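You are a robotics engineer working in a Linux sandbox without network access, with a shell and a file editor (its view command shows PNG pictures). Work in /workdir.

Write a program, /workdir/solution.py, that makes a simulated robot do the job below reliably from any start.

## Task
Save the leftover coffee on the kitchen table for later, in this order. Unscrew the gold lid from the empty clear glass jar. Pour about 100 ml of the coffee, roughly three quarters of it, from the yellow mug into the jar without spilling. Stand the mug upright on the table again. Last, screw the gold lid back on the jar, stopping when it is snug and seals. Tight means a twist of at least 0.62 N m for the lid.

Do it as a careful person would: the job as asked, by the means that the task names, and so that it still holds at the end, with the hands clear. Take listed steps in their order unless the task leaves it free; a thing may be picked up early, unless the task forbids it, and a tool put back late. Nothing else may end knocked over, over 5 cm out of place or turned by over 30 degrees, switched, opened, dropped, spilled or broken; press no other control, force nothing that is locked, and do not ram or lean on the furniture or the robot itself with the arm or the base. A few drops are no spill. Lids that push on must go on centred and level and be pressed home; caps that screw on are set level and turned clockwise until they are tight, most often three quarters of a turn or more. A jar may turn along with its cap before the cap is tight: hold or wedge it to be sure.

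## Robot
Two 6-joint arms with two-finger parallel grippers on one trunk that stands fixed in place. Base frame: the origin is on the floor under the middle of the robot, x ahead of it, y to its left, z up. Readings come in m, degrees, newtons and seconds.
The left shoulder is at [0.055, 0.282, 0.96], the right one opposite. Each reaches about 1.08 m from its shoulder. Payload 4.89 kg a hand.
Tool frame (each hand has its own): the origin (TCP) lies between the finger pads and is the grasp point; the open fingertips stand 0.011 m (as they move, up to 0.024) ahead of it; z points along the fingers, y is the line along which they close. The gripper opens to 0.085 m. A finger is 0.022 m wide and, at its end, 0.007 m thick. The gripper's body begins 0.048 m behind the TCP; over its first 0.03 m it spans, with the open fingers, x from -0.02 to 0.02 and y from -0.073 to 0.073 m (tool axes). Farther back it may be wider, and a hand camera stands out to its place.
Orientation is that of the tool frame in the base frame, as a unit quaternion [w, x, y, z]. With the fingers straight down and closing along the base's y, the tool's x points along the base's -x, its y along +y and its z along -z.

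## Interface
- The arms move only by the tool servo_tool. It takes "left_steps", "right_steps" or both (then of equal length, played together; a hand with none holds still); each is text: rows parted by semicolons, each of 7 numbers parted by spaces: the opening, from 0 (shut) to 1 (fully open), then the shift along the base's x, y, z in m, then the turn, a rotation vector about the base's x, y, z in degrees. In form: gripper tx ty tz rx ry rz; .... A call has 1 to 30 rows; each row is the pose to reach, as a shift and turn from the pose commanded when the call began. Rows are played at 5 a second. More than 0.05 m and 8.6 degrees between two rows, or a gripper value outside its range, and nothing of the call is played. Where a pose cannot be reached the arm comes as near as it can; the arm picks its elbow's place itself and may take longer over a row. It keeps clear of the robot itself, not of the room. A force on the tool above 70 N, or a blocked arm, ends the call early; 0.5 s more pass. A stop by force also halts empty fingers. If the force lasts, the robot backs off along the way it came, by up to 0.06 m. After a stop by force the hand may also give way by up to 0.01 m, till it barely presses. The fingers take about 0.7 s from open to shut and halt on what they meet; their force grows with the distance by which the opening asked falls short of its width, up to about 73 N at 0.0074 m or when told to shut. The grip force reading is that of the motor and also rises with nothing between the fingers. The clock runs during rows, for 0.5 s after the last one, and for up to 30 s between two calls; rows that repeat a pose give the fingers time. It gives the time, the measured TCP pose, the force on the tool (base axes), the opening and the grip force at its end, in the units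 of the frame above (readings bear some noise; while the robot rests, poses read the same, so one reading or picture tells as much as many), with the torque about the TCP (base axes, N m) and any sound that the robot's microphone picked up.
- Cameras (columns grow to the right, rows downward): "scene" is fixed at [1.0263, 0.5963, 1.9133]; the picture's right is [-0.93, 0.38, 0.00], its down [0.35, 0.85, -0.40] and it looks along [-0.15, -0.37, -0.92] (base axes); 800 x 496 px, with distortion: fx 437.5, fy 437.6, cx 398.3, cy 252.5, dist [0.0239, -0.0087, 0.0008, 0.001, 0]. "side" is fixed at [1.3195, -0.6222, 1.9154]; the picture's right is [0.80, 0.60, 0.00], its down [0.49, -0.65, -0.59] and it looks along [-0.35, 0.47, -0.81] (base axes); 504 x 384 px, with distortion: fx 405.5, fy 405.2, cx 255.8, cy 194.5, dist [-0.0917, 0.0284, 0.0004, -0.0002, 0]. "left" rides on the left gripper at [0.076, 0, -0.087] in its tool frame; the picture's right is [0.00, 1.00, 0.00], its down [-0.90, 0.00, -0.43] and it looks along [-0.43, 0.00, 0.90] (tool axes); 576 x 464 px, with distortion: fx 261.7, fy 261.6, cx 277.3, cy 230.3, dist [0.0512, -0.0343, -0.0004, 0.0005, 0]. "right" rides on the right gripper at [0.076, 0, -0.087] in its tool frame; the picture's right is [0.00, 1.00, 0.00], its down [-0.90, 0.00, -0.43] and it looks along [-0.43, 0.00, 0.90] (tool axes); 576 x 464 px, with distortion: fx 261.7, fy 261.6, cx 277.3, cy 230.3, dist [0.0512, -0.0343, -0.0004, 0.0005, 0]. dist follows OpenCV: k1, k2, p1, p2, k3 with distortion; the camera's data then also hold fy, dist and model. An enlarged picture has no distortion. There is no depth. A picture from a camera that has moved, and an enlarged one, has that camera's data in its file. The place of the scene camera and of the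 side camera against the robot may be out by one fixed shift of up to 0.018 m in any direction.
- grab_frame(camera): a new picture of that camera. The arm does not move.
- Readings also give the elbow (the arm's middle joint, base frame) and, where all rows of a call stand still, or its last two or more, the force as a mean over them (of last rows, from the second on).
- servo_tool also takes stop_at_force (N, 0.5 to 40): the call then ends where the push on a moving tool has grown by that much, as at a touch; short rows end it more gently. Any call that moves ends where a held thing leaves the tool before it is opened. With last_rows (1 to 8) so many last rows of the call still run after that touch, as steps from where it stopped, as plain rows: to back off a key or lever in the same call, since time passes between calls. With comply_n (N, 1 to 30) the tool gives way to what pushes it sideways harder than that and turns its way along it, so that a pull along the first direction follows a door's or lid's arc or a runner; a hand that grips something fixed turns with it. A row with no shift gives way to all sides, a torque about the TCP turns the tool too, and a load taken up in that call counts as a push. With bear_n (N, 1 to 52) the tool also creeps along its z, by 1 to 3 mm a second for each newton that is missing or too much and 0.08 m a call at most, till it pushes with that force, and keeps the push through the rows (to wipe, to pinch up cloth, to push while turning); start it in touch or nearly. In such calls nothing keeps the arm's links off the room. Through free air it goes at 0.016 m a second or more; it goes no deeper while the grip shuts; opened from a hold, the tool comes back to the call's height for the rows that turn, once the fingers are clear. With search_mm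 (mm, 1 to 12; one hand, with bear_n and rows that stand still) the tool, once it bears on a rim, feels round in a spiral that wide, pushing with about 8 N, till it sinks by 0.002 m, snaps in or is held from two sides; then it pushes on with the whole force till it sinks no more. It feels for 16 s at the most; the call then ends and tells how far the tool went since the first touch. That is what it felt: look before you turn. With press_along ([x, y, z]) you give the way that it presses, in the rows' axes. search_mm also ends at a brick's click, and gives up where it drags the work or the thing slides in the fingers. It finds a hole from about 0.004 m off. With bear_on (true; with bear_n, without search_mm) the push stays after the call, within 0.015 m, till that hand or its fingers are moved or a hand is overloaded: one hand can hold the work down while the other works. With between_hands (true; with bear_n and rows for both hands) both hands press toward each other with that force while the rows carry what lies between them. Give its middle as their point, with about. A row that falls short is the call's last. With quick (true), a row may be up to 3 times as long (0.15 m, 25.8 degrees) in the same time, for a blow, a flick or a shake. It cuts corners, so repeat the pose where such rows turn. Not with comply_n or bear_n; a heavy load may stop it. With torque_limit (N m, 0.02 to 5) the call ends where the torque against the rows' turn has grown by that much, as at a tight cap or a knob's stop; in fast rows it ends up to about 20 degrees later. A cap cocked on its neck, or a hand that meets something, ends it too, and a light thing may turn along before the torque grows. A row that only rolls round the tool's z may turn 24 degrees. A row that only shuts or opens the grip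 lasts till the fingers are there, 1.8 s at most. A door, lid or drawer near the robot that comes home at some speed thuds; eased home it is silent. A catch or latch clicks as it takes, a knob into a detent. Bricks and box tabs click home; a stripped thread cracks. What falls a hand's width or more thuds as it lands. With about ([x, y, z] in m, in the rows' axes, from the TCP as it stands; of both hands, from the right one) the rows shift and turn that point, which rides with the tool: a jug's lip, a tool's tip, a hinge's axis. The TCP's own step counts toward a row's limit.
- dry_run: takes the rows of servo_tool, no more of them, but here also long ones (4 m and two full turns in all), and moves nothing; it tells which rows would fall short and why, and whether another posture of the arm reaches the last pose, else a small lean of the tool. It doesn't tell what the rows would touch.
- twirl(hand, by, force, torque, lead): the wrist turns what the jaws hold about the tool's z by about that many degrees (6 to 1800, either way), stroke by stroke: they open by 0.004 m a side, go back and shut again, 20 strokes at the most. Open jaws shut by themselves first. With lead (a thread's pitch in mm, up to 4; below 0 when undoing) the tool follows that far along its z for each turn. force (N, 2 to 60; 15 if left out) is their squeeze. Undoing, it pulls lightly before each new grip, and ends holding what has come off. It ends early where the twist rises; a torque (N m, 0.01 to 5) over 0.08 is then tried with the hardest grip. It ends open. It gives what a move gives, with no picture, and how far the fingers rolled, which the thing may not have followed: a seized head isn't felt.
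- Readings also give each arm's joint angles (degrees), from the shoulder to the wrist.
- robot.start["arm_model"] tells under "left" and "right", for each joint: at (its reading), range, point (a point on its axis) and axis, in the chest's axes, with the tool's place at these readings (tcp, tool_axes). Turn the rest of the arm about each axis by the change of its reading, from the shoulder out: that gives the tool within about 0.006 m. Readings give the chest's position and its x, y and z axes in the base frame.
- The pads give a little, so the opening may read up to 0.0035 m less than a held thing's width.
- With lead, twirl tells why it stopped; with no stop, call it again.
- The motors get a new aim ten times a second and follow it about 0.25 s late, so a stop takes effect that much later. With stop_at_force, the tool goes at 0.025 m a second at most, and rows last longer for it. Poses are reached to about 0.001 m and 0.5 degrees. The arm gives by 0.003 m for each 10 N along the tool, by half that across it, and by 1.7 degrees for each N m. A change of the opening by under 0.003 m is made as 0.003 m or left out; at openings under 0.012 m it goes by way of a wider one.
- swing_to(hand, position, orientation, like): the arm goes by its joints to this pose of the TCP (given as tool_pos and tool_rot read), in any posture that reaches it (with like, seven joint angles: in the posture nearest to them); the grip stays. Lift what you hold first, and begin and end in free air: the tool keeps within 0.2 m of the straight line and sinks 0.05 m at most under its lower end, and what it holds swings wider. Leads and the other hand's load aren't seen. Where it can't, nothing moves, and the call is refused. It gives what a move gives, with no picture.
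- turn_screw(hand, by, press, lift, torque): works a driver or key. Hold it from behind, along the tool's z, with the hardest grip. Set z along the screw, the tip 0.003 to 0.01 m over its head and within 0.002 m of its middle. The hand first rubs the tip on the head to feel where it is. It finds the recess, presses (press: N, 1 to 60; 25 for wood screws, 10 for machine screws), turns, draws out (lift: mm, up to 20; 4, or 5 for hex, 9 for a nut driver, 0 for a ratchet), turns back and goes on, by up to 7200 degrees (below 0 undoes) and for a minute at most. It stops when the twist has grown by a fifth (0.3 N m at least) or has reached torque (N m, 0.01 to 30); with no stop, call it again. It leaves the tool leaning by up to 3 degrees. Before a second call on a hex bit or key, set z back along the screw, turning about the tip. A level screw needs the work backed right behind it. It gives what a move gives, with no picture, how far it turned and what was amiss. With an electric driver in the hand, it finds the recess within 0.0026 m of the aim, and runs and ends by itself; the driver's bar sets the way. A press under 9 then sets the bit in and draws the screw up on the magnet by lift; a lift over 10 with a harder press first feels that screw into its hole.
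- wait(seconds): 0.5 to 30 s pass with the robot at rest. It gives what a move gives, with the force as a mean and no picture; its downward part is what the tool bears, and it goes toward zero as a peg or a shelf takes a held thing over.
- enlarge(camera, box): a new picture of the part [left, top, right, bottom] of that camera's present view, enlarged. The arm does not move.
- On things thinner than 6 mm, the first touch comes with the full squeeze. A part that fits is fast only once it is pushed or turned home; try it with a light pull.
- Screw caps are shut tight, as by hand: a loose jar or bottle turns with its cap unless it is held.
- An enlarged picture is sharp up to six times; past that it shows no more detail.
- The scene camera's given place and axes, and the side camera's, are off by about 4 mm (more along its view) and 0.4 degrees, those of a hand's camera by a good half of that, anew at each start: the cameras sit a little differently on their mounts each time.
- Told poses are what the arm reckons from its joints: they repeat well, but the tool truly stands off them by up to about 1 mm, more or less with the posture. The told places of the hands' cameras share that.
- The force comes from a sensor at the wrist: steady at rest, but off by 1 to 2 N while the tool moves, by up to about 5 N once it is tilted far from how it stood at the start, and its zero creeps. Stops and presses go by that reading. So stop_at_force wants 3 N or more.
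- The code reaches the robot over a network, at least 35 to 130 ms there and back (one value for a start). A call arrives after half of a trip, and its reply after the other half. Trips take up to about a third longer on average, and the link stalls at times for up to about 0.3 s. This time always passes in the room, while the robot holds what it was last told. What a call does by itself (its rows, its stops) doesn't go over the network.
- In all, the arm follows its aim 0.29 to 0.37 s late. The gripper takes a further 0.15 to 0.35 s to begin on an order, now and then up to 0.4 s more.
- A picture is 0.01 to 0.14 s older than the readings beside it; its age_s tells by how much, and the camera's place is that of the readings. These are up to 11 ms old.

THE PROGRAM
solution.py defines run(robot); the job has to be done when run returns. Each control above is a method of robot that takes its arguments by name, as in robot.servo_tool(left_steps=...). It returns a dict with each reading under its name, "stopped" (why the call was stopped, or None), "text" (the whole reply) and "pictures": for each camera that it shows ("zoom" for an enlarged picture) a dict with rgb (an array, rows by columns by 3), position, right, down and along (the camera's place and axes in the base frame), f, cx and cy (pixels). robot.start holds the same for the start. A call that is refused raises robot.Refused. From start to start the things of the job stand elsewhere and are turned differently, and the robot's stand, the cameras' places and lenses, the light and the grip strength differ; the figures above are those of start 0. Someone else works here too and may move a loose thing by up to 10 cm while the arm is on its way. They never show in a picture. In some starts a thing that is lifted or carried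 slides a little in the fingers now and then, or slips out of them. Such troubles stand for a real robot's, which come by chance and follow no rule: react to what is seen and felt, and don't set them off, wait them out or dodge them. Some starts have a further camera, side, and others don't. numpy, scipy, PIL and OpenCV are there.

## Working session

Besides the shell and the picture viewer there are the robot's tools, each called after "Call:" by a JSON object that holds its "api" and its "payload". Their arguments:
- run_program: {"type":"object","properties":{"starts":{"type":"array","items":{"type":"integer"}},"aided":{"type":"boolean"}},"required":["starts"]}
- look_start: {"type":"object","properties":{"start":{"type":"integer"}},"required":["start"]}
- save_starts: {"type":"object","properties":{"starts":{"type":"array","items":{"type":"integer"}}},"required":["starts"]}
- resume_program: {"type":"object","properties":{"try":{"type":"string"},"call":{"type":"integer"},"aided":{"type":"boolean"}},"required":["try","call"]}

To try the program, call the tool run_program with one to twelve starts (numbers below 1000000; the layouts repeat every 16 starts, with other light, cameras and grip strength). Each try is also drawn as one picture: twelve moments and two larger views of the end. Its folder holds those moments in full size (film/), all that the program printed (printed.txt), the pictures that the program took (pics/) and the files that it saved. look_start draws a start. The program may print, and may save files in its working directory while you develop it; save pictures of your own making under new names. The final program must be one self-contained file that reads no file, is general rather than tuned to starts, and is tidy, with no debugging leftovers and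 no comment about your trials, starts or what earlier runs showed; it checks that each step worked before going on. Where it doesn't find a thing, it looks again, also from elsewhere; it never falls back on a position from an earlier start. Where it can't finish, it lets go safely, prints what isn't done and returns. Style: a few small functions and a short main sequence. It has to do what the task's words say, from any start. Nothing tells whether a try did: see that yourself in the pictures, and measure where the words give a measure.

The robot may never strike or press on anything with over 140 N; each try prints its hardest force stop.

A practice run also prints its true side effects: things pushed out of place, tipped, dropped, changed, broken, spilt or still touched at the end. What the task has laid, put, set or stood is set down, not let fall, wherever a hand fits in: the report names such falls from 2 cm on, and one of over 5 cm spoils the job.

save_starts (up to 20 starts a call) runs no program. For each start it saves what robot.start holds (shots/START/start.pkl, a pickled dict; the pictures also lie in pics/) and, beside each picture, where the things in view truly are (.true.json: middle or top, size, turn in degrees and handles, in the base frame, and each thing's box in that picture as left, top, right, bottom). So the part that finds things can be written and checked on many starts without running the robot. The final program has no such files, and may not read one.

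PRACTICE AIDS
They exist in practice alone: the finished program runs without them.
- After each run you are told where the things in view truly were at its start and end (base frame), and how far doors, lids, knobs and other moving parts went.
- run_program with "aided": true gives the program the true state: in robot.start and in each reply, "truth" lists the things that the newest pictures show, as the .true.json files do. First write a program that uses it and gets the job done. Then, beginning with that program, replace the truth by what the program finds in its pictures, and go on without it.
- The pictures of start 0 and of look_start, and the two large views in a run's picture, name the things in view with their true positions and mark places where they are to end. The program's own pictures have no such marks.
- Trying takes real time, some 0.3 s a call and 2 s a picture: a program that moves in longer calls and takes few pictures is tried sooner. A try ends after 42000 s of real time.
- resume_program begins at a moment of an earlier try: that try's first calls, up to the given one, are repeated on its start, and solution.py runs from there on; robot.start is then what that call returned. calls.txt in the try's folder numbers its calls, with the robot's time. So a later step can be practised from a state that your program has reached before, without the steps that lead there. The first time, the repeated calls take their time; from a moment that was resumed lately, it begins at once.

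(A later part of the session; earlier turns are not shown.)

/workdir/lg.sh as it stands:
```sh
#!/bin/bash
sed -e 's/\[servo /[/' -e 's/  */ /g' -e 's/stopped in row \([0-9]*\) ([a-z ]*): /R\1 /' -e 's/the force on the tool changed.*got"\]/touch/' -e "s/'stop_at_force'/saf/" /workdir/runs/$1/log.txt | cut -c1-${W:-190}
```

View /workdir/runs/039_start95/film.png

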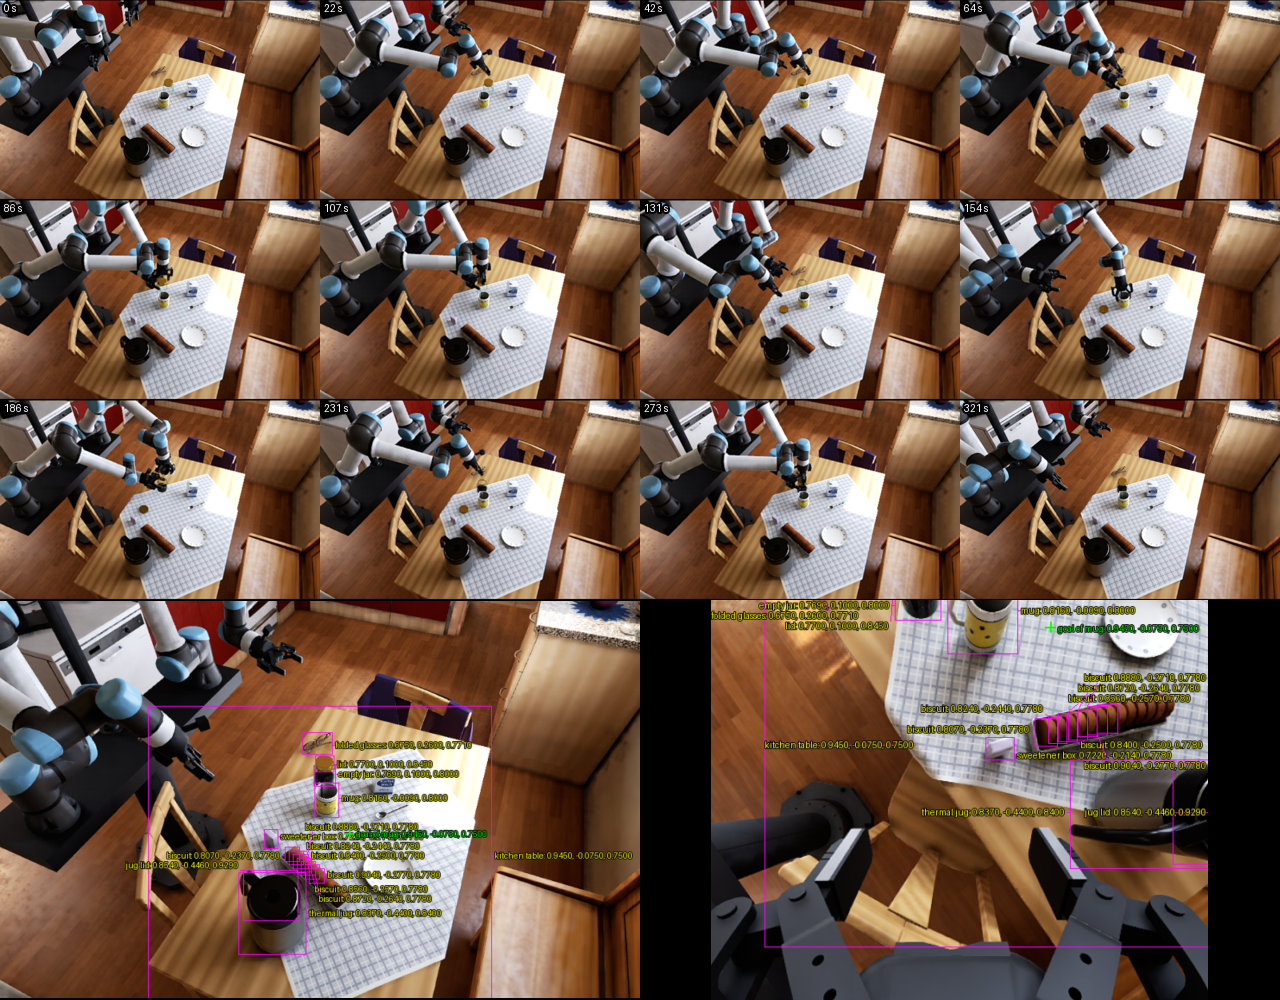

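```bash
cd /workdir && W=230 bash lg.sh 039_start95 | grep -v "find_fingers\| pic " | sed -n 76,150p
```

```text
== lay_lid
[r t=110.5] p=[0.7688 0.1004 0.8935] f=[0.1 0.2 0.2] mz=0.01 o=0.0614 jar[0.769,0.1,0.8] 95/1 lid[0.769,0.1,0.878] 6/1 mug[0.82,-0.008,0.8] 130/0
[r t=113.4] p=[ 0.7278 -0.1114 0.8938] f=[-0.1 0.5 0. ] mz=0.01 o=0.0614 jar[0.769,0.1,0.8] 95/1 lid[0.728,-0.112,0.878] 15/1 mug[0.82,-0.008,0.8] 130/0
[r t=115.1] p=[ 0.7276 -0.1104 0.8188] f=[0.2 0.1 0.2] mz=0.01 o=0.0614 jar[0.769,0.1,0.8] 95/1 lid[0.728,-0.111,0.803] 15/1 mug[0.82,-0.008,0.8] 130/0
[r t=119.1] p=[ 0.7278 -0.11 0.7739] f=[0.3 0.3 1.2] mz=0.01 o=0.0614 {saf: 4} ["R17 touch jar[0.769,0.1,0.8] 95/1 lid[0.728,-0.11,0.758] 15/1 mug[0.82,-0.008,0.8] 130/0
[r t=121.0] p=[ 0.7282 -0.111 0.774 ] f=[-0.1 0.1 0.5] mz=0.02 o=0.0851 jar[0.769,0.1,0.8] 95/1 lid[0.726,-0.108,0.759] 13/2 mug[0.82,-0.008,0.8] 130/0
[r t=122.5] p=[ 0.7295 -0.1117 0.8736] f=[0.3 0. 0. ] mz=0.01 o=0.0851 jar[0.769,0.1,0.8] 95/1 lid[0.726,-0.108,0.759] 13/2 mug[0.82,-0.008,0.8] 130/0
[l t=123.9] p=[0.7646 0.1001 0.8102] f=[-1. 1.4 -2.3] mz=-0.08 o=0.0848 jar[0.769,0.099,0.8] 95/2 lid[0.726,-0.108,0.759] 13/2 mug[0.82,-0.008,0.8] 130/0
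[l t=125.8] p=[0.6097 0.1335 0.8414] f=[-0.4 0.5 -2. ] mz=0.02 o=0.0848 jar[0.769,0.099,0.8] 95/2 lid[0.726,-0.108,0.759] 13/2 mug[0.82,-0.008,0.8] 130/0
[r t=130.7] p=[ 0.7095 -0.1356 0.9605] f=[1.2 0.6 0.3] mz=0.05 o=0.0851 jar[0.769,0.099,0.8] 95/2 lid[0.726,-0.108,0.759] 13/2 mug[0.82,-0.008,0.8] 130/0
 find_circle lid [ 0.725 -0.1069 0.766 ] 0.99
[r t=132.0] p=[ 0.7096 -0.1357 1.0009] f=[1.2 0.5 0.1] mz=0.04 o=0.0851 jar[0.769,0.099,0.8] 95/2 lid[0.726,-0.108,0.759] 13/2 mug[0.82,-0.008,0.8] 130/0
[swing r t=135.8] p=[ 0.58 -0.2602 1.0802] f=[0.3 4.3 2.5] mz=-0.68 o=0.0851 jar[0.769,0.099,0.8] 95/2 lid[0.726,-0.108,0.759] 13/2 mug[0.82,-0.008,0.8] 130/0
[l t=137.7] p=[0.6092 0.1339 1.0011] f=[-0.4 1.2 -2.2] mz=-0.09 o=0.0848 jar[0.769,0.099,0.8] 95/2 lid[0.726,-0.108,0.759] 13/2 mug[0.82,-0.008,0.8] 130/0
[swing l t=141.8] p=[0.5801 0.2602 1.0803] f=[ 0.1 0.6 -1.8] mz=-0.04 o=0.0848 jar[0.769,0.099,0.8] 95/2 lid[0.726,-0.108,0.759] 13/2 mug[0.82,-0.008,0.8] 130/0
== take_mug
[l t=145.4] p=[0.8119 0.0073 0.9596] f=[-0.6 -0.3 -2.1] mz=0.04 o=0.0848 jar[0.769,0.099,0.8] 95/2 lid[0.726,-0.108,0.759] 13/2 mug[0.82,-0.008,0.8] 130/0
 find_circle coffee [ 0.83 -0.0201 0.791 ] 0.88
 find_handle 128
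[l t=147.7] p=[ 0.8176 -0.0055 0.883 ] f=[-0.3 0.4 -2.1] mz=0.0 o=0.0848 jar[0.769,0.099,0.8] 95/2 lid[0.726,-0.108,0.759] 13/2 mug[0.82,-0.008,0.8] 130/0
 find_circle rim [ 0.8306 -0.0197 0.8481] 0.67
[l t=151.2] p=[ 0.8294 -0.0202 0.823 ] f=[ 0. -0.4 -1.4] mz=0.03 o=0.0848 {saf: 8} jar[0.769,0.099,0.8] 95/2 lid[0.726,-0.108,0.759] 13/2 mug[0.82,-0.008,0.8] 130/0
[l t=153.6] p=[ 0.8294 -0.02 0.823 ] f=[-0.3 -0.7 -1. ] mz=0.03 o=0.0733 jar[0.769,0.099,0.8] 95/2 lid[0.726,-0.108,0.759] 13/2 mug[0.82,-0.008,0.8] 130/0
[l t=156.4] p=[ 0.8301 -0.0205 0.9521] f=[-0.8 0. -5.5] mz=0.05 o=0.0733 jar[0.769,0.099,0.8] 95/2 lid[0.725,-0.108,0.759] 13/2 mug[0.82,-0.009,0.929] 130/1
 find_circle held rim [ 0.8299 -0.0203 0.9783] 0.66
 find_circle near coffee [ 0.83 -0.0209 0.9232] 1.0
 HELD ml=129.0 pitch=55.5 rim=[ 0.0148 0.0002 -0.0216]
== hold_jar
[l t=161.2] p=[0.7847 0.1856 0.9959] f=[-1.1 -1. -4.4] mz=-0.01 o=0.0733 jar[0.769,0.099,0.8] 95/2 lid[0.725,-0.108,0.759] 13/2 mug[0.789,0.212,0.989] 81/43
 find_circle ring [0.769 0.0988 0.829 ] 0.95
[r t=164.4] p=[0.5982 0.0703 0.9497] f=[-0.1 4.4 2.6] mz=-0.71 o=0.0851 jar[0.769,0.099,0.8] 95/2 lid[0.725,-0.108,0.759] 13/2 mug[0.789,0.212,0.989] 81/43
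 find_circle ring [0.7694 0.0987 0.829 ] 0.95
[r t=166.4] p=[0.7023 0.0872 0.8253] f=[-0.1 3.8 2.5] mz=-0.63 o=0.0851 jar[0.769,0.099,0.8] 95/2 lid[0.725,-0.108,0.759] 13/2 mug[0.79,0.212,0.988] 81/43
 find_circle ring [0.7694 0.0986 0.829 ] 0.95
[r t=169.9] p=[0.7656 0.0979 0.8101] f=[-0.3 4.4 2.6] mz=-0.71 o=0.0851 {saf: 8} jar[0.769,0.099,0.8] 95/2 lid[0.725,-0.108,0.759] 13/2 mug[0.789,0.212,0.989] 81/43
[r t=172.3] p=[0.7656 0.098 0.8102] f=[-0.8 4.1 3.1] mz=-0.68 o=0.0736 jar[0.769,0.099,0.8] 95/2 lid[0.725,-0.108,0.759] 13/2 mug[0.789,0.212,0.989] 81/43
 find_circle ring [0.7698 0.0979 0.8303] 0.99
[r t=173.9] p=[0.7657 0.0977 0.8286] f=[0. 4. 0.2] mz=-0.67 o=0.0736 jar[0.77,0.098,0.818] 95/2 lid[0.725,-0.108,0.759] 13/2 mug[0.789,0.212,0.989] 81/43
 find_circle ring [0.77 0.0978 0.8486] 0.93
 find_circle ring [0.7699 0.0978 0.847 ] 0.91
[l t=176.6] p=[0.785 0.1852 0.9954] f=[ 0.1 0. -4.6] mz=-0.04 o=0.0733 jar[0.77,0.099,0.818] 95/2 lid[0.725,-0.108,0.759] 13/2 mug[0.787,0.201,0.972] 81/1
 find_circle held rim [0.7858 0.1849 1.0222] 0.62
 find_circle near coffee [0.7849 0.1857 0.9667] 0.99
 HELD ml=127.6 pitch=54.9 rim=[ 0.0153 -0.0007 -0.0221]
== tip_out
[l t=182.1] p=[0.778 0.1485 0.9104] f=[-0.5 -0.1 -3.9] mz=0.0 o=0.0733 jar[0.77,0.098,0.818] 95/2 lid[0.725,-0.108,0.759] 13/2 mug[0.783,0.176,0.907] 82/51
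[l t=185.8] p=[0.7779 0.1479 0.9097] f=[-0.4 -0.3 -2.9] mz=0.0 o=0.0733 jar[0.77,0.099,0.817] 95/2 lid[0.725,-0.108,0.759] 13/2 mug[0.783,0.175,0.906] 82/50
[l t=189.1] p=[0.7847 0.1849 0.9946] f=[ 0.5 -1.5 -3.8] mz=-0.1 o=0.0733 jar[0.77,0.099,0.818] 95/2 lid[0.725,-0.108,0.759] 13/2 mug[0.787,0.2,0.972] 81/1
[r t=190.0] p=[0.7659 0.0979 0.8276] f=[-0.1 4.4 -1. ] mz=-0.72 o=0.0736 jar[0.77,0.098,0.817] 95/2 lid[0.725,-0.108,0.759] 13/2 mug[0.787,0.2,0.972] 81/1
[r t=192.3] p=[0.7656 0.0986 0.8101] f=[-0.1 4. 3.5] mz=-0.66 o=0.0736 {saf: 4} ["R9 touch jar[0.769,0.099,0.8] 95/2 lid[0.725,-0.108,0.759] 13/2 mug[0.787,0.2,0.972] 81/1
[r t=193.8] p=[0.7657 0.0986 0.81 ] f=[0.2 4.3 2.8] mz=-0.69 o=0.0851 jar[0.769,0.099,0.8] 95/2 lid[0.725,-0.108,0.759] 13/2 mug[0.787,0.2,0.972] 81/1
[r t=195.7] p=[0.6093 0.0712 0.8412] f=[0.7 4.6 2.3] mz=-0.74 o=0.0851 jar[0.769,0.099,0.8] 95/2 lid[0.725,-0.108,0.759] 13/2 mug[0.787,0.2,0.972] 81/1
 jar_ml 98.1 0.8
 find_circle held rim [0.7853 0.1842 1.0217] 0.65
 find_circle near coffee [0.7845 0.1857 0.9344] 0.95
 HELD ml=22.0 pitch=54.7 rim=[ 0.0158 -0.0006 -0.0221]
[l t=200.0] p=[ 0.8298 -0.02 0.995 ] f=[-0.7 0.3 -4.6] mz=0.04 o=0.072 jar[0.769,0.099,0.8] 95/2 lid[0.725,-0.108,0.759] 13/2 mug[0.817,-0.008,0.971] 139/2
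[l t=202.5] p=[ 0.8289 -0.0212 0.8644] f=[ 0.3 0.5 -4.2] mz=-0.03 o=0.072 jar[0.769,0.099,0.8] 95/2 lid[0.725,-0.108,0.759] 13/2 mug[0.816,-0.009,0.84] 139/2
[l t=206.4] p=[ 0.8295 -0.0205 0.8242] f=[-0.6 0. -3.7] mz=0.04 o=0.072 {saf: 4} ["R16 touch jar[0.769,0.099,0.8] 95/2 lid[0.725,-0.108,0.759] 13/2 mug[0.817,-0.008,0.8] 138/1
[l t=207.8] p=[ 0.8295 -0.0204 0.8242] f=[-0.8 0.2 -1.7] mz=0.04 o=0.0851 jar[0.769,0.099,0.8] 95/2 lid[0.726,-0.108,0.759] 13/2 mug[0.817,-0.009,0.8] 139/0
[l t=209.5] p=[0.7709 0.0513 0.9088] f=[-0.5 0.5 -1.4] mz=0.0 o=0.0851 jar[0.769,0.099,0.8] 95/2 lid[0.726,-0.108,0.759] 13/2 mug[0.817,-0.009,0.8] 139/0
[l t=210.8] p=[0.8124 0.006 0.966 ] f=[ 0.2 0.1 -2. ] mz=-0.02 o=0.0851 jar[0.769,0.099,0.8] 95/2 lid[0.726,-0.108,0.759] 13/2 mug[0.817,-0.009,0.8] 139/0
 find_circle rim [ 0.8295 -0.0188 0.847 ] 0.64
[r t=213.1] p=[0.609 0.071 1.0011] f=[0. 4.1 1.5] mz=-0.67 o=0.0851 jar[0.769,0.099,0.8] 95/2 lid[0.726,-0.108,0.759] 13/2 mug[0.817,-0.009,0.8] 139/0
[swing r t=217.6] p=[ 0.5803 -0.2607 1.08 ] f=[0.9 1.2 0.9] mz=0.01 o=0.0851 jar[0.769,0.099,0.8] 95/2 lid[0.726,-0.108,0.759] 13/2 mug[0.817,-0.009,0.8] 139/0
[l t=218.7] p=[0.8128 0.006 1.0003] f=[-0.2 0.3 -1.7] mz=-0.01 o=0.0851 jar[0.769,0.099,0.8] 95/2 lid[0.726,-0.108,0.759] 13/2 mug[0.817,-0.009,0.8] 139/0
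[swing l t=222.5] p=[0.5797 0.2601 1.0799] f=[-1.1 1.3 -1.4] mz=-0.05 o=0.0851 jar[0.769,0.099,0.8] 95/2 lid[0.726,-0.108,0.759] 13/2 mug[0.817,-0.009,0.8] 139/0
[r t=225.2] p=[0.7504 0.0737 0.9681] f=[1. 0.6 0.6] mz=0.04 o=0.0851 jar[0.769,0.099,0.8] 95/2 lid[0.726,-0.108,0.759] 13/2 mug[0.817,-0.009,0.8] 139/0
 find_circle ring [0.769 0.0996 0.829 ] 0.98
[r t=228.6] p=[ 0.7079 -0.1321 0.9594] f=[1.3 0.7 0.4] mz=0.04 o=0.0851 jar[0.769,0.099,0.8] 95/2 lid[0.726,-0.108,0.759] 13/2 mug[0.817,-0.009,0.8] 139/0
 find_circle lid [ 0.7245 -0.1073 0.766 ] 0.99
== hold_jar
[r t=230.6] p=[0.7511 0.0734 0.9598] f=[0.8 0.7 0.2] mz=0.02 o=0.0851 jar[0.769,0.099,0.8] 95/2 lid[0.726,-0.108,0.759] 13/2 mug[0.817,-0.009,0.8] 139/0
 find_circle ring [0.7693 0.0996 0.829 ] 0.99
[l t=232.9] p=[0.6006 0.1353 0.9497] f=[-1.4 1.1 -1.3] mz=-0.03 o=0.0851 jar[0.769,0.099,0.8] 95/2 lid[0.726,-0.108,0.759] 13/2 mug[0.817,-0.009,0.8] 139/0
```

```bash
cd /workdir && W=230 bash lg.sh 039_start95 | grep -v "find_fingers\| pic " | sed -n 151,220p; grep -n -B2 -A1 MOVED runs/039_start95/log.txt | cut -c1-200; grep -l MOVED runs/*/log.txt | head -30
```

```text
 find_circle ring [0.7697 0.0991 0.829 ] 0.99
[l t=234.9] p=[0.7036 0.1141 0.8254] f=[-0.9 1.2 -1.9] mz=-0.05 o=0.0851 jar[0.769,0.099,0.8] 95/2 lid[0.726,-0.108,0.759] 13/2 mug[0.817,-0.009,0.8] 139/0
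 find_circle ring [0.7696 0.0991 0.829 ] 0.99
[l t=238.6] p=[0.7652 0.1005 0.8105] f=[-1.3 1.6 -2. ] mz=-0.11 o=0.0851 {saf: 8} jar[0.769,0.099,0.8] 95/2 lid[0.726,-0.108,0.759] 13/2 mug[0.817,-0.009,0.8] 139/0
[l t=241.0] p=[0.7652 0.1004 0.8105] f=[-1.4 0.6 -2.2] mz=0.03 o=0.0717 jar[0.77,0.1,0.8] 95/2 lid[0.726,-0.108,0.759] 13/2 mug[0.817,-0.009,0.8] 139/0
== seat_lid
[r t=241.9] p=[0.7519 0.0736 0.9597] f=[1.2 0.6 0.4] mz=0.06 o=0.0851 jar[0.77,0.1,0.8] 95/2 lid[0.726,-0.108,0.759] 13/2 mug[0.817,-0.009,0.8] 139/0
 find_circle ring [0.7704 0.1007 0.829 ] 0.96
[r t=243.9] p=[ 0.7061 -0.1329 0.9598] f=[1. 1. 0.7] mz=0.01 o=0.0851 jar[0.77,0.1,0.8] 95/2 lid[0.726,-0.108,0.759] 13/2 mug[0.817,-0.009,0.8] 139/0
 find_circle lid [ 0.7244 -0.1079 0.766 ] 0.99
[r t=249.0] p=[ 0.7249 -0.1071 0.8258] f=[-0.1 0.2 0. ] mz=0.03 o=0.0851 jar[0.77,0.1,0.8] 95/2 lid[0.726,-0.108,0.759] 13/2 mug[0.817,-0.009,0.8] 139/0
 find_circle near lid [ 0.7262 -0.1093 0.766 ] 0.89
[r t=252.0] p=[ 0.7242 -0.1079 0.7739] f=[0.3 0.3 0. ] mz=0.04 o=0.0851 {saf: 8} jar[0.77,0.1,0.8] 95/2 lid[0.726,-0.108,0.759] 13/2 mug[0.817,-0.009,0.8] 139/0
[r t=254.5] p=[ 0.7242 -0.1077 0.7742] f=[0.4 0.3 0.2] mz=0.03 o=0.0614 jar[0.77,0.1,0.8] 95/2 lid[0.725,-0.108,0.758] 13/1 mug[0.817,-0.009,0.8] 139/0
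 MOVED sweetener box [ 0.715 -0.22 0.778] [0.722, -0.214, 0.778]
 MOVED teaspoon [1.035 0.06 0.756] [1.033, 0.059, 0.756]
 MOVED biscuit tray [ 0.9 -0.281 0.765] [0.9, -0.279, 0.765]
[r t=256.0] p=[ 0.724 -0.108 0.8931] f=[-0.1 0.2 -0.2] mz=0.0 o=0.0614 jar[0.77,0.1,0.8] 95/2 lid[0.725,-0.108,0.883] 14/3 mug[0.816,-0.009,0.8] 138/0
[r t=258.9] p=[0.7701 0.1006 0.8929] f=[ 0.1 -0.2 0. ] mz=0.02 o=0.0614 jar[0.77,0.1,0.8] 95/2 lid[0.771,0.101,0.883] 7/3 mug[0.816,-0.009,0.8] 138/0
[r t=261.9] p=[0.7708 0.1007 0.8648] f=[0. 0.3 1. ] mz=0.02 o=0.0614 {saf: 4} ["R12 touch jar[0.77,0.1,0.8] 95/2 lid[0.772,0.101,0.855] 7/3 mug[0.816,-0.009,0.8] 138/0
== tighten
[r t=265.6] p=[0.7702 0.1 0.8563] f=[-0.6 0.9 5.4] mz=0.1 o=0.0614 {'bear_n': 5, 'torque_limit': 0.3} jar[0.769,0.1,0.8] 94/2 lid[0.771,0.099,0.847] -80/2 mug[0.816,-0.009,0.8] 138/0
[r t=268.0] p=[0.7704 0.1004 0.8563] f=[0.2 0. 0.1] mz=0.02 o=0.0733 jar[0.77,0.1,0.8] 95/2 lid[0.771,0.1,0.847] -80/2 mug[0.816,-0.009,0.8] 138/0
[r t=270.9] p=[0.7706 0.1003 0.8619] f=[ 0.3 0.2 -0.4] mz=0.02 o=0.0733 jar[0.77,0.1,0.8] 95/2 lid[0.771,0.1,0.847] -80/2 mug[0.816,-0.009,0.8] 138/0
[r t=272.6] p=[0.7706 0.0999 0.8623] f=[ 1.1 -0.9 2.6] mz=0.01 o=0.0627 jar[0.769,0.1,0.8] 95/2 lid[0.771,0.1,0.847] -80/2 mug[0.816,-0.009,0.8] 138/0
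[r t=276.3] p=[0.7699 0.0993 0.861 ] f=[2.8 0.7 4.6] mz=0.1 o=0.0627 {'bear_n': 5, 'torque_limit': 0.3} jar[0.769,0.1,0.8] 94/2 lid[0.77,0.099,0.846] -167/2 mug[0.816,-0.009,0.8] 138/0
[r t=278.2] p=[0.7699 0.0994 0.8612] f=[ 0.3 -0.1 0. ] mz=0.0 o=0.0736 jar[0.77,0.1,0.8] 95/2 lid[0.771,0.1,0.846] -167/2 mug[0.816,-0.009,0.8] 138/0
[r t=281.1] p=[0.7704 0.1003 0.8606] f=[0.4 0.4 0. ] mz=0.0 o=0.0736 jar[0.77,0.1,0.8] 95/2 lid[0.771,0.1,0.846] -167/2 mug[0.816,-0.009,0.8] 138/0
[r t=283.0] p=[0.7708 0.0998 0.861 ] f=[ 0.9 -0.4 0. ] mz=0.01 o=0.0624 jar[0.769,0.1,0.8] 95/2 lid[0.771,0.1,0.846] -167/2 mug[0.816,-0.009,0.8] 138/0
[r t=289.6] p=[0.7692 0.099 0.8601] f=[2.9 1.5 3.6] mz=0.09 o=0.0624 {'bear_n': 5, 'torque_limit': 0.3} jar[0.769,0.1,0.8] 94/2 lid[0.77,0.099,0.845] 107/2 mug[0.816,-0.009,0.8] 138/0
[r t=291.6] p=[0.7692 0.0991 0.8601] f=[1. 0.3 0.2] mz=0.0 o=0.0733 jar[0.77,0.1,0.8] 95/2 lid[0.771,0.1,0.845] 107/2 mug[0.816,-0.009,0.8] 138/0
[r t=294.4] p=[0.7703 0.1002 0.8615] f=[0.4 0.4 0.1] mz=0.01 o=0.0733 jar[0.77,0.1,0.8] 95/2 lid[0.771,0.1,0.845] 107/2 mug[0.816,-0.009,0.8] 138/0
[r t=296.4] p=[0.7702 0.0995 0.862 ] f=[ 0.7 -0.4 0.2] mz=0.0 o=0.0624 jar[0.769,0.1,0.8] 95/2 lid[0.771,0.1,0.845] 107/2 mug[0.816,-0.009,0.8] 138/0
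[r t=298.6] p=[0.7698 0.0997 0.8617] f=[0.2 0.4 1. ] mz=-0.42 o=0.0624 {'bear_n': 5, 'torque_limit': 0.3} ['R9 the torque grew by the amount asked; the commanded pose is now the measured one'] jar[0.769,0.1,0.8] 95/2 lid[0.771,0.1
[r t=299.7] p=[0.7698 0.0996 0.8617] f=[ 0.2 -0.5 0.2] mz=0.06 o=0.0624 jar[0.769,0.1,0.8] 94/2 lid[0.771,0.1,0.845] 86/2 mug[0.816,-0.009,0.8] 138/0
[r t=301.0] p=[0.7697 0.0996 0.8617] f=[ 0.5 -0.2 0.2] mz=0.46 o=0.0624 jar[0.769,0.1,0.8] 93/2 lid[0.771,0.1,0.845] 84/2 mug[0.816,-0.009,0.8] 138/0
[r t=302.1] p=[0.7699 0.0997 0.8617] f=[ 0.4 -0.2 -0.2] mz=0.54 o=0.0624 jar[0.769,0.1,0.8] 93/2 lid[0.771,0.1,0.845] 82/2 mug[0.816,-0.009,0.8] 138/0
[r t=303.2] p=[0.7699 0.0996 0.8617] f=[ 0.6 -0.2 0.4] mz=0.64 o=0.0624 jar[0.769,0.1,0.8] 93/2 lid[0.771,0.1,0.845] 80/2 mug[0.816,-0.009,0.8] 138/0
[r t=304.3] p=[0.7699 0.0996 0.8617] f=[ 0.6 -0.1 0.3] mz=0.71 o=0.0624 jar[0.769,0.1,0.8] 93/2 lid[0.771,0.1,0.845] 79/2 mug[0.816,-0.009,0.8] 138/0
[r t=305.6] p=[0.7699 0.0995 0.8617] f=[0.7 0.5 0.5] mz=0.8 o=0.0624 jar[0.769,0.1,0.8] 93/2 lid[0.771,0.099,0.845] 77/2 mug[0.816,-0.009,0.8] 138/0
[r t=306.9] p=[0.7698 0.0996 0.8616] f=[0.7 0.2 0.2] mz=0.86 o=0.0624 jar[0.769,0.1,0.8] 92/2 lid[0.771,0.099,0.845] 75/2 mug[0.816,-0.009,0.8] 138/0
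[r t=308.6] p=[0.7698 0.0995 0.8616] f=[0.2 0.2 0.2] mz=0.0 o=0.0851 jar[0.77,0.1,0.8] 94/2 lid[0.771,0.1,0.845] 77/2 mug[0.816,-0.009,0.8] 138/0
[r t=310.2] p=[0.7721 0.0959 0.9617] f=[0.2 0.5 0. ] mz=0.0 o=0.0851 jar[0.769,0.1,0.8] 94/2 lid[0.771,0.1,0.845] 77/2 mug[0.816,-0.009,0.8] 138/0
 find_circle near lid [0.7689 0.0991 0.853 ] 0.88
[l t=311.8] p=[0.7651 0.1007 0.8106] f=[-0.6 0.9 -2. ] mz=-0.03 o=0.0848 jar[0.769,0.1,0.8] 94/2 lid[0.77,0.1,0.845] 77/2 mug[0.816,-0.009,0.8] 138/0
[l t=313.8] p=[0.6104 0.1348 0.8416] f=[-0.4 0.6 -2.3] mz=0.01 o=0.0848 jar[0.769,0.1,0.8] 94/2 lid[0.77,0.1,0.845] 77/2 mug[0.816,-0.009,0.8] 138/0
[r t=314.9] p=[0.7716 0.0963 1.0001] f=[ 0.6 0.2 -0.3] mz=0.02 o=0.0851 jar[0.769,0.1,0.8] 94/2 lid[0.77,0.1,0.845] 77/2 mug[0.816,-0.009,0.8] 138/0
[swing r t=317.9] p=[ 0.58 -0.2596 1.0796] f=[1.7 0.7 0.9] mz=0.07 o=0.0851 jar[0.769,0.1,0.8] 94/2 lid[0.77,0.1,0.845] 77/2 mug[0.816,-0.009,0.8] 138/0
[l t=319.8] p=[0.6102 0.1347 1.0013] f=[ 0. 1. -2.1] mz=-0.07 o=0.0848 jar[0.769,0.1,0.8] 94/2 lid[0.77,0.1,0.845] 77/2 mug[0.816,-0.009,0.8] 138/0
[swing l t=321.1] p=[0.58 0.26 1.0799] f=[ 0.6 1.6 -1.7] mz=-0.16 o=0.0848 jar[0.769,0.1,0.8] 94/2 lid[0.77,0.1,0.845] 77/2 mug[0.816,-0.009,0.8] 138/0
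224-[servo r t=252.0] p=[ 0.7242 -0.1079  0.7739] f=[0.3 0.3 0. ] mz=0.04 o=0.0851 {'stop_at_force': 8}  jar[0.77,0.1,0.8] 95/2 lid[0.726,-0.108,0.759] 13/2 mug[0.817,-0.009,0.8] 139/0
225-[servo r t=254.5] p=[ 0.7242 -0.1077  0.7742] f=[0.4 0.3 0.2] mz=0.03 o=0.0614   jar[0.77,0.1,0.8] 95/2 lid[0.725,-0.108,0.758] 13/1 mug[0.817,-0.009,0.8] 139/0
226:     MOVED sweetener box [ 0.715 -0.22   0.778] [0.722, -0.214, 0.778]
227:     MOVED teaspoon [1.035 0.06  0.756] [1.033, 0.059, 0.756]
228:     MOVED biscuit tray [ 0.9   -0.281  0.765] [0.9, -0.279, 0.765]
229-[servo r t=256.0] p=[ 0.724  -0.108   0.8931] f=[-0.1  0.2 -0.2] mz=0.0 o=0.0614   jar[0.77,0.1,0.8] 95/2 lid[0.725,-0.108,0.883] 14/3 mug[0.816,-0.009,0.8] 138/0
runs/024_start2018/log.txt
runs/024_start40/log.txt
runs/024_start40004/log.txt
runs/024_start600006/log.txt
runs/024_start700007/log.txt
runs/025_start48/log.txt
runs/025_start56/log.txt
runs/025_start600006/log.txt
runs/026_start52/log.txt
runs/026_start53/log.txt
runs/026_start56/log.txt
runs/027_start53/log.txt
runs/039_start95/log.txt
```

```bash
cd /workdir && for f in $(grep -l MOVED runs/*/log.txt); do echo "## $f"; grep -n -B1 -A1 MOVED $f | sed 's/  */ /g' | cut -c1-150 | head -12; done; ls runs/039_start95/pics | tail -12; grep -n "pic " runs/039_start95/log.txt | tail -5
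```

```text
## runs/024_start2018/log.txt
66-[servo r t=79.4] p=[ 0.7777 -0.1274 0.8726] f=[ 0.2 0.2 -0.1] mz=0.0 o=0.0848 jar[0.796,0.062,0.801] 179/0 lid[0.775,-0.122,0.758] 177/2 mug[0.87,-
67: MOVED tablecloth [ 1.061 -0.16 0.739] [1.061, -0.162, 0.74]
68-[swing r t=83.5] p=[ 0.58 -0.26 1.0804] f=[ 0.3 -4.1 0.7] mz=0.63 o=0.0848 jar[0.796,0.062,0.801] 179/0 lid[0.775,-0.122,0.758] 177/2 mug[0.87,-0.0
--
156-[servo r t=194.6] p=[ 0.7746 -0.1221 0.7744] f=[-0.2 -0.9 0.3] mz=0.01 o=0.062 jar[0.795,0.063,0.8] 180/1 lid[0.775,-0.122,0.758] 177/1 mug[0.87,-
157: MOVED sweetener box [ 0.765 -0.27 0.778] [0.767, -0.268, 0.778]
158-[servo r t=196.1] p=[ 0.7741 -0.122 0.8937] f=[ 0.7 -0.3 0.1] mz=0.0 o=0.062 jar[0.795,0.063,0.8] 180/1 lid[0.775,-0.122,0.877] 177/1 mug[0.87,-0.
## runs/024_start40/log.txt
66-[servo r t=78.1] p=[ 0.742 -0.1246 0.8736] f=[ 0. 0. -0.6] mz=-0.01 o=0.0853 jar[0.741,0.054,0.8] -4/1 lid[0.742,-0.119,0.759] -11/1 mug[0.87,-0.05
67: MOVED tablecloth [ 1.061 -0.16 0.739] [1.062, -0.164, 0.74]
68-[swing r t=82.1] p=[ 0.5801 -0.2602 1.0802] f=[-2.3 0.7 1.4] mz=-0.16 o=0.0853 jar[0.741,0.054,0.8] -4/1 lid[0.742,-0.119,0.759] -11/1 mug[0.87,-0.
## runs/024_start40004/log.txt
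66-[servo r t=80.3] p=[ 0.6843 -0.0801 0.8746] f=[-0.5 -0.1 0.1] mz=0.0 o=0.0853 jar[0.686,0.099,0.8] 174/1 lid[0.682,-0.076,0.759] 162/0 mug[0.82,-0.
67: MOVED tablecloth [ 1.011 -0.11 0.739] [1.011, -0.112, 0.74]
68-[swing r t=84.4] p=[ 0.5798 -0.2599 1.0804] f=[-0.4 -1.6 0.7] mz=0.15 o=0.0853 jar[0.686,0.099,0.8] 174/1 lid[0.682,-0.076,0.759] 162/0 mug[0.82,-0
## runs/024_start600006/log.txt
69-[servo r t=81.0] p=[ 0.778 -0.0975 0.8727] f=[-0.3 0.4 -0.5] mz=-0.02 o=0.0852 jar[0.779,0.081,0.801] -176/1 lid[0.779,-0.096,0.759] -177/0 mug[0.9
70: MOVED tablecloth [ 1.111 -0.11 0.739] [1.111, -0.112, 0.74]
71-[swing r t=85.1] p=[ 0.58 -0.2598 1.08 ] f=[-0.4 1.3 -2.8] mz=-0.21 o=0.0852 jar[0.779,0.081,0.801] -176/1 lid[0.779,-0.096,0.759] -177/0 mug[0.92,
## runs/024_start700007/log.txt
66-[servo r t=80.9] p=[ 0.6874 -0.0803 0.874 ] f=[ 0.3 0.2 -0.3] mz=-0.01 o=0.085 jar[0.69,0.098,0.8] -2/1 lid[0.688,-0.08,0.759] -8/0 mug[0.82,-0.008
67: MOVED tablecloth [ 1.011 -0.11 0.739] [1.011, -0.112, 0.739]
68-[swing r t=85.0] p=[ 0.5802 -0.2599 1.0799] f=[-0.3 0.6 2. ] mz=-0.16 o=0.085 jar[0.69,0.098,0.8] -2/1 lid[0.688,-0.08,0.759] -8/0 mug[0.82,-0.008,
## runs/025_start48/log.txt
383-[servo r t=477.6] p=[0.7744 0.0712 0.8572] f=[-1.5 -4.1 -1.2] mz=0.12 o=0.0736 jar[0.774,0.076,0.806] 150/22 lid[0.763,0.082,0.85] 130/22 mug[0.87
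384: MOVED sweetener box [ 0.765 -0.22 0.778] [0.766, -0.217, 0.778]
385: MOVED tablecloth [ 1.061 -0.11 0.739] [1.062, -0.109, 0.74]
386-[servo r t=481.1] p=[0.7807 0.0579 0.8674] f=[ 1.7 -37.9 19.8] mz=0.21 o=0.0 jar[0.773,0.087,0.806] 151/24 lid[0.761,0.095,0.85] 130/24 mug[0.87,-
## runs/025_start56/log.txt
43-[servo l t=37.6] p=[0.7761 0.1467 0.8303] f=[ 0.6 -3.1 2. ] mz=0.3 o=0.072 jar[0.782,0.145,0.82] -6/2 lid[0.781,0.146,0.865] -6/2 mug[0.87,-0.058,0
44: MOVED folded glasses [0.725 0.21 0.771] [0.73, 0.209, 0.771]
45-[servo l t=40.0] p=[0.777 0.1465 0.8096] f=[ 1.8 -3.1 4.4] mz=0.25 o=0.072 {'stop_at_force': 4} ["stopped in row 9 (left hand): the force on the to
--
75-[servo l t=65.6] p=[0.7775 0.144 0.8099] f=[ 1.1 -2.9 4.2] mz=0.29 o=0.0851 {'stop_at_force': 8} jar[0.783,0.144,0.799] -7/0 lid[0.783,0.144,0.844]
76: MOVED folded glasses [0.73 0.209 0.771] [0.732, 0.209, 0.771]
77-[servo l t=67.9] p=[0.7774 0.1437 0.8094] f=[ 1.2 -2.6 4.1] mz=0.3 o=0.0736 jar[0.783,0.143,0.799] -8/0 lid[0.783,0.143,0.844] -8/0 mug[0.87,-0.058
78-[servo l t=69.0] p=[0.7772 0.1436 0.8277] f=[ 1.4 -2.8 1.9] mz=0.28 o=0.0736 jar[0.783,0.143,0.817] -8/0 lid[0.783,0.143,0.862] -8/0 mug[0.87,-0.05
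79: MOVED folded glasses [0.732 0.209 0.771] [0.73, 0.209, 0.771]
80-[servo l t=70.1] p=[0.7485 0.1158 0.8279] f=[ 1.7 -2.9 2.4] mz=0.28 o=0.0736 jar[0.754,0.115,0.818] -8/0 lid[0.754,0.115,0.863] -8/0 mug[0.87,-0.05
--
110-[servo r t=116.9] p=[ 0.7517 -0.0644 0.8182] f=[ 0. 0.8 -0.1] mz=0.0 o=0.0624 jar[0.754,0.117,0.8] -7/0 lid[0.752,-0.064,0.8] -49/0 mug[0.87,-0.05
## runs/025_start600006/log.txt
86-== take_mug
87: MOVED tablecloth [ 1.111 -0.11 0.739] [1.111, -0.112, 0.739]
88-[servo l t=113.4] p=[0.9126 0.0074 0.9596] f=[ 0.1 0.2 -0.2] mz=-0.05 o=0.0848 jar[0.778,0.088,0.8] -177/1 lid[0.776,-0.09,0.759] 174/1 mug[0.92,-0
## runs/026_start52/log.txt
204-[servo r t=263.5] p=[ 0.6854 -0.08 0.8191] f=[ 0.4 0.1 -0.1] mz=0.01 o=0.0628 jar[0.688,0.096,0.8] 172/1 lid[0.686,-0.08,0.804] 164/0 mug[0.82,-0.
205: MOVED sweetener box [ 0.715 -0.22 0.778] [0.714, -0.217, 0.778]
206: MOVED biscuit tray [ 0.9 -0.281 0.765] [0.898, -0.278, 0.765]
207-[servo r t=267.8] p=[ 0.6861 -0.081 0.7734] f=[ 0.8 -0.9 1.5] mz=0.03 o=0.0628 {'stop_at_force': 4} ["stopped in row 19 (right hand): the force on
## runs/026_start53/log.txt
87-== take_mug
88: MOVED tablecloth [ 1.061 -0.11 0.739] [1.061, -0.112, 0.74]
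89-[servo l t=109.8] p=[0.8631 0.0066 0.9607] f=[0.6 0.1 0.6] mz=-0.01 o=0.0853 jar[0.749,0.104,0.8] -85/1 lid[0.748,-0.068,0.759] 175/0 mug[0.87,-0.0
## runs/026_start56/log.txt
193-[servo r t=235.3] p=[ 0.7884 -0.2025 0.8037] f=[ 0.1 -0.3 -0.1] mz=0.0 o=0.0621 jar[0.741,0.054,0.8] -5/2 lid[0.79,-0.202,0.789] -10/0 mug[0.87,-0
194: MOVED sweetener box [ 0.765 -0.27 0.778] [0.768, -0.272, 0.778]
195-[servo r t=238.5] p=[ 0.7896 -0.2019 0.7733] f=[-0.1 0.1 1. ] mz=0.0 o=0.0621 {'stop_at_force': 4} ["stopped in row 13 (right hand): the force on 
## runs/027_start53/log.txt
87-== take_mug
88: MOVED tablecloth [ 1.061 -0.11 0.739] [1.061, -0.112, 0.74]
89-[servo l t=111.8] p=[0.8629 0.007 0.9606] f=[1. 0.1 0.5] mz=-0.02 o=0.0853 jar[0.75,0.106,0.8] -85/1 lid[0.746,-0.069,0.759] 174/0 mug[0.87,-0.008,
## runs/039_start95/log.txt
225-[servo r t=254.5] p=[ 0.7242 -0.1077 0.7742] f=[0.4 0.3 0.2] mz=0.03 o=0.0614 jar[0.77,0.1,0.8] 95/2 lid[0.725,-0.108,0.758] 13/1 mug[0.817,-0.009
226: MOVED sweetener box [ 0.715 -0.22 0.778] [0.722, -0.214, 0.778]
227: MOVED teaspoon [1.035 0.06 0.756] [1.033, 0.059, 0.756]
228: MOVED biscuit tray [ 0.9 -0.281 0.765] [0.9, -0.279, 0.765]
229-[servo r t=256.0] p=[ 0.724 -0.108 0.8931] f=[-0.1 0.2 -0.2] mz=0.0 o=0.0614 jar[0.77,0.1,0.8] 95/2 lid[0.725,-0.108,0.883] 14/3 mug[0.816,-0.009,
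160_right.json
160_right.png
162_right.json
162_right.png
166_right.json
166_right.png
169_right.json
169_right.png
171_right.json
171_right.png
203_right.json
203_right.png
207:  pic r #33
214:  pic r #34
218:  pic r #35
222:  pic r #36
255:  pic r #37
```

```bash
cd /workdir && python3 -c "
from PIL import Image
d='runs/039_start95/pics/'
import glob
fs=sorted(glob.glob(d+'*_right.png'))
print([f[-14:] for f in fs])
ims=[Image.open(d+n) for n in ('169_right.png','171_right.png','203_right.png')]
ims.append(Image.open(fs[4]))
w,h=ims[0].size
o=Image.new('RGB',(2*w,2*h))
for i,m in enumerate(ims): o.paste(m,((i%2)*w,(i//2)*h))
o.save('cloth95.png')"; ls runs/039_start95/film; grep -i -A8 "tablecloth" shots/0/pics/*scene*.true.json 2>/dev/null | head -30
```

```text
['/000_right.png', '/004_right.png', '/006_right.png', '/008_right.png', '/011_right.png', '/013_right.png', '/018_right.png', '/020_right.png', '/022_right.png', '/025_right.png', '/042_right.png', '/044_right.png', '/046_right.png', '/049_right.png', '/054_right.png', '/056_right.png', '/097_right.png', '/137_right.png', '/153_right.png', '/155_right.png', '/158_right.png', '/160_right.png', '/162_right.png', '/166_right.png', '/169_right.png', '/171_right.png', '/203_right.png']
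00_0s.png
01_22s.png
02_42s.png
03_64s.png
04_86s.png
05_107s.png
06_131s.png
07_154s.png
08_186s.png
09_231s.png
10_273s.png
11_321s.png
```

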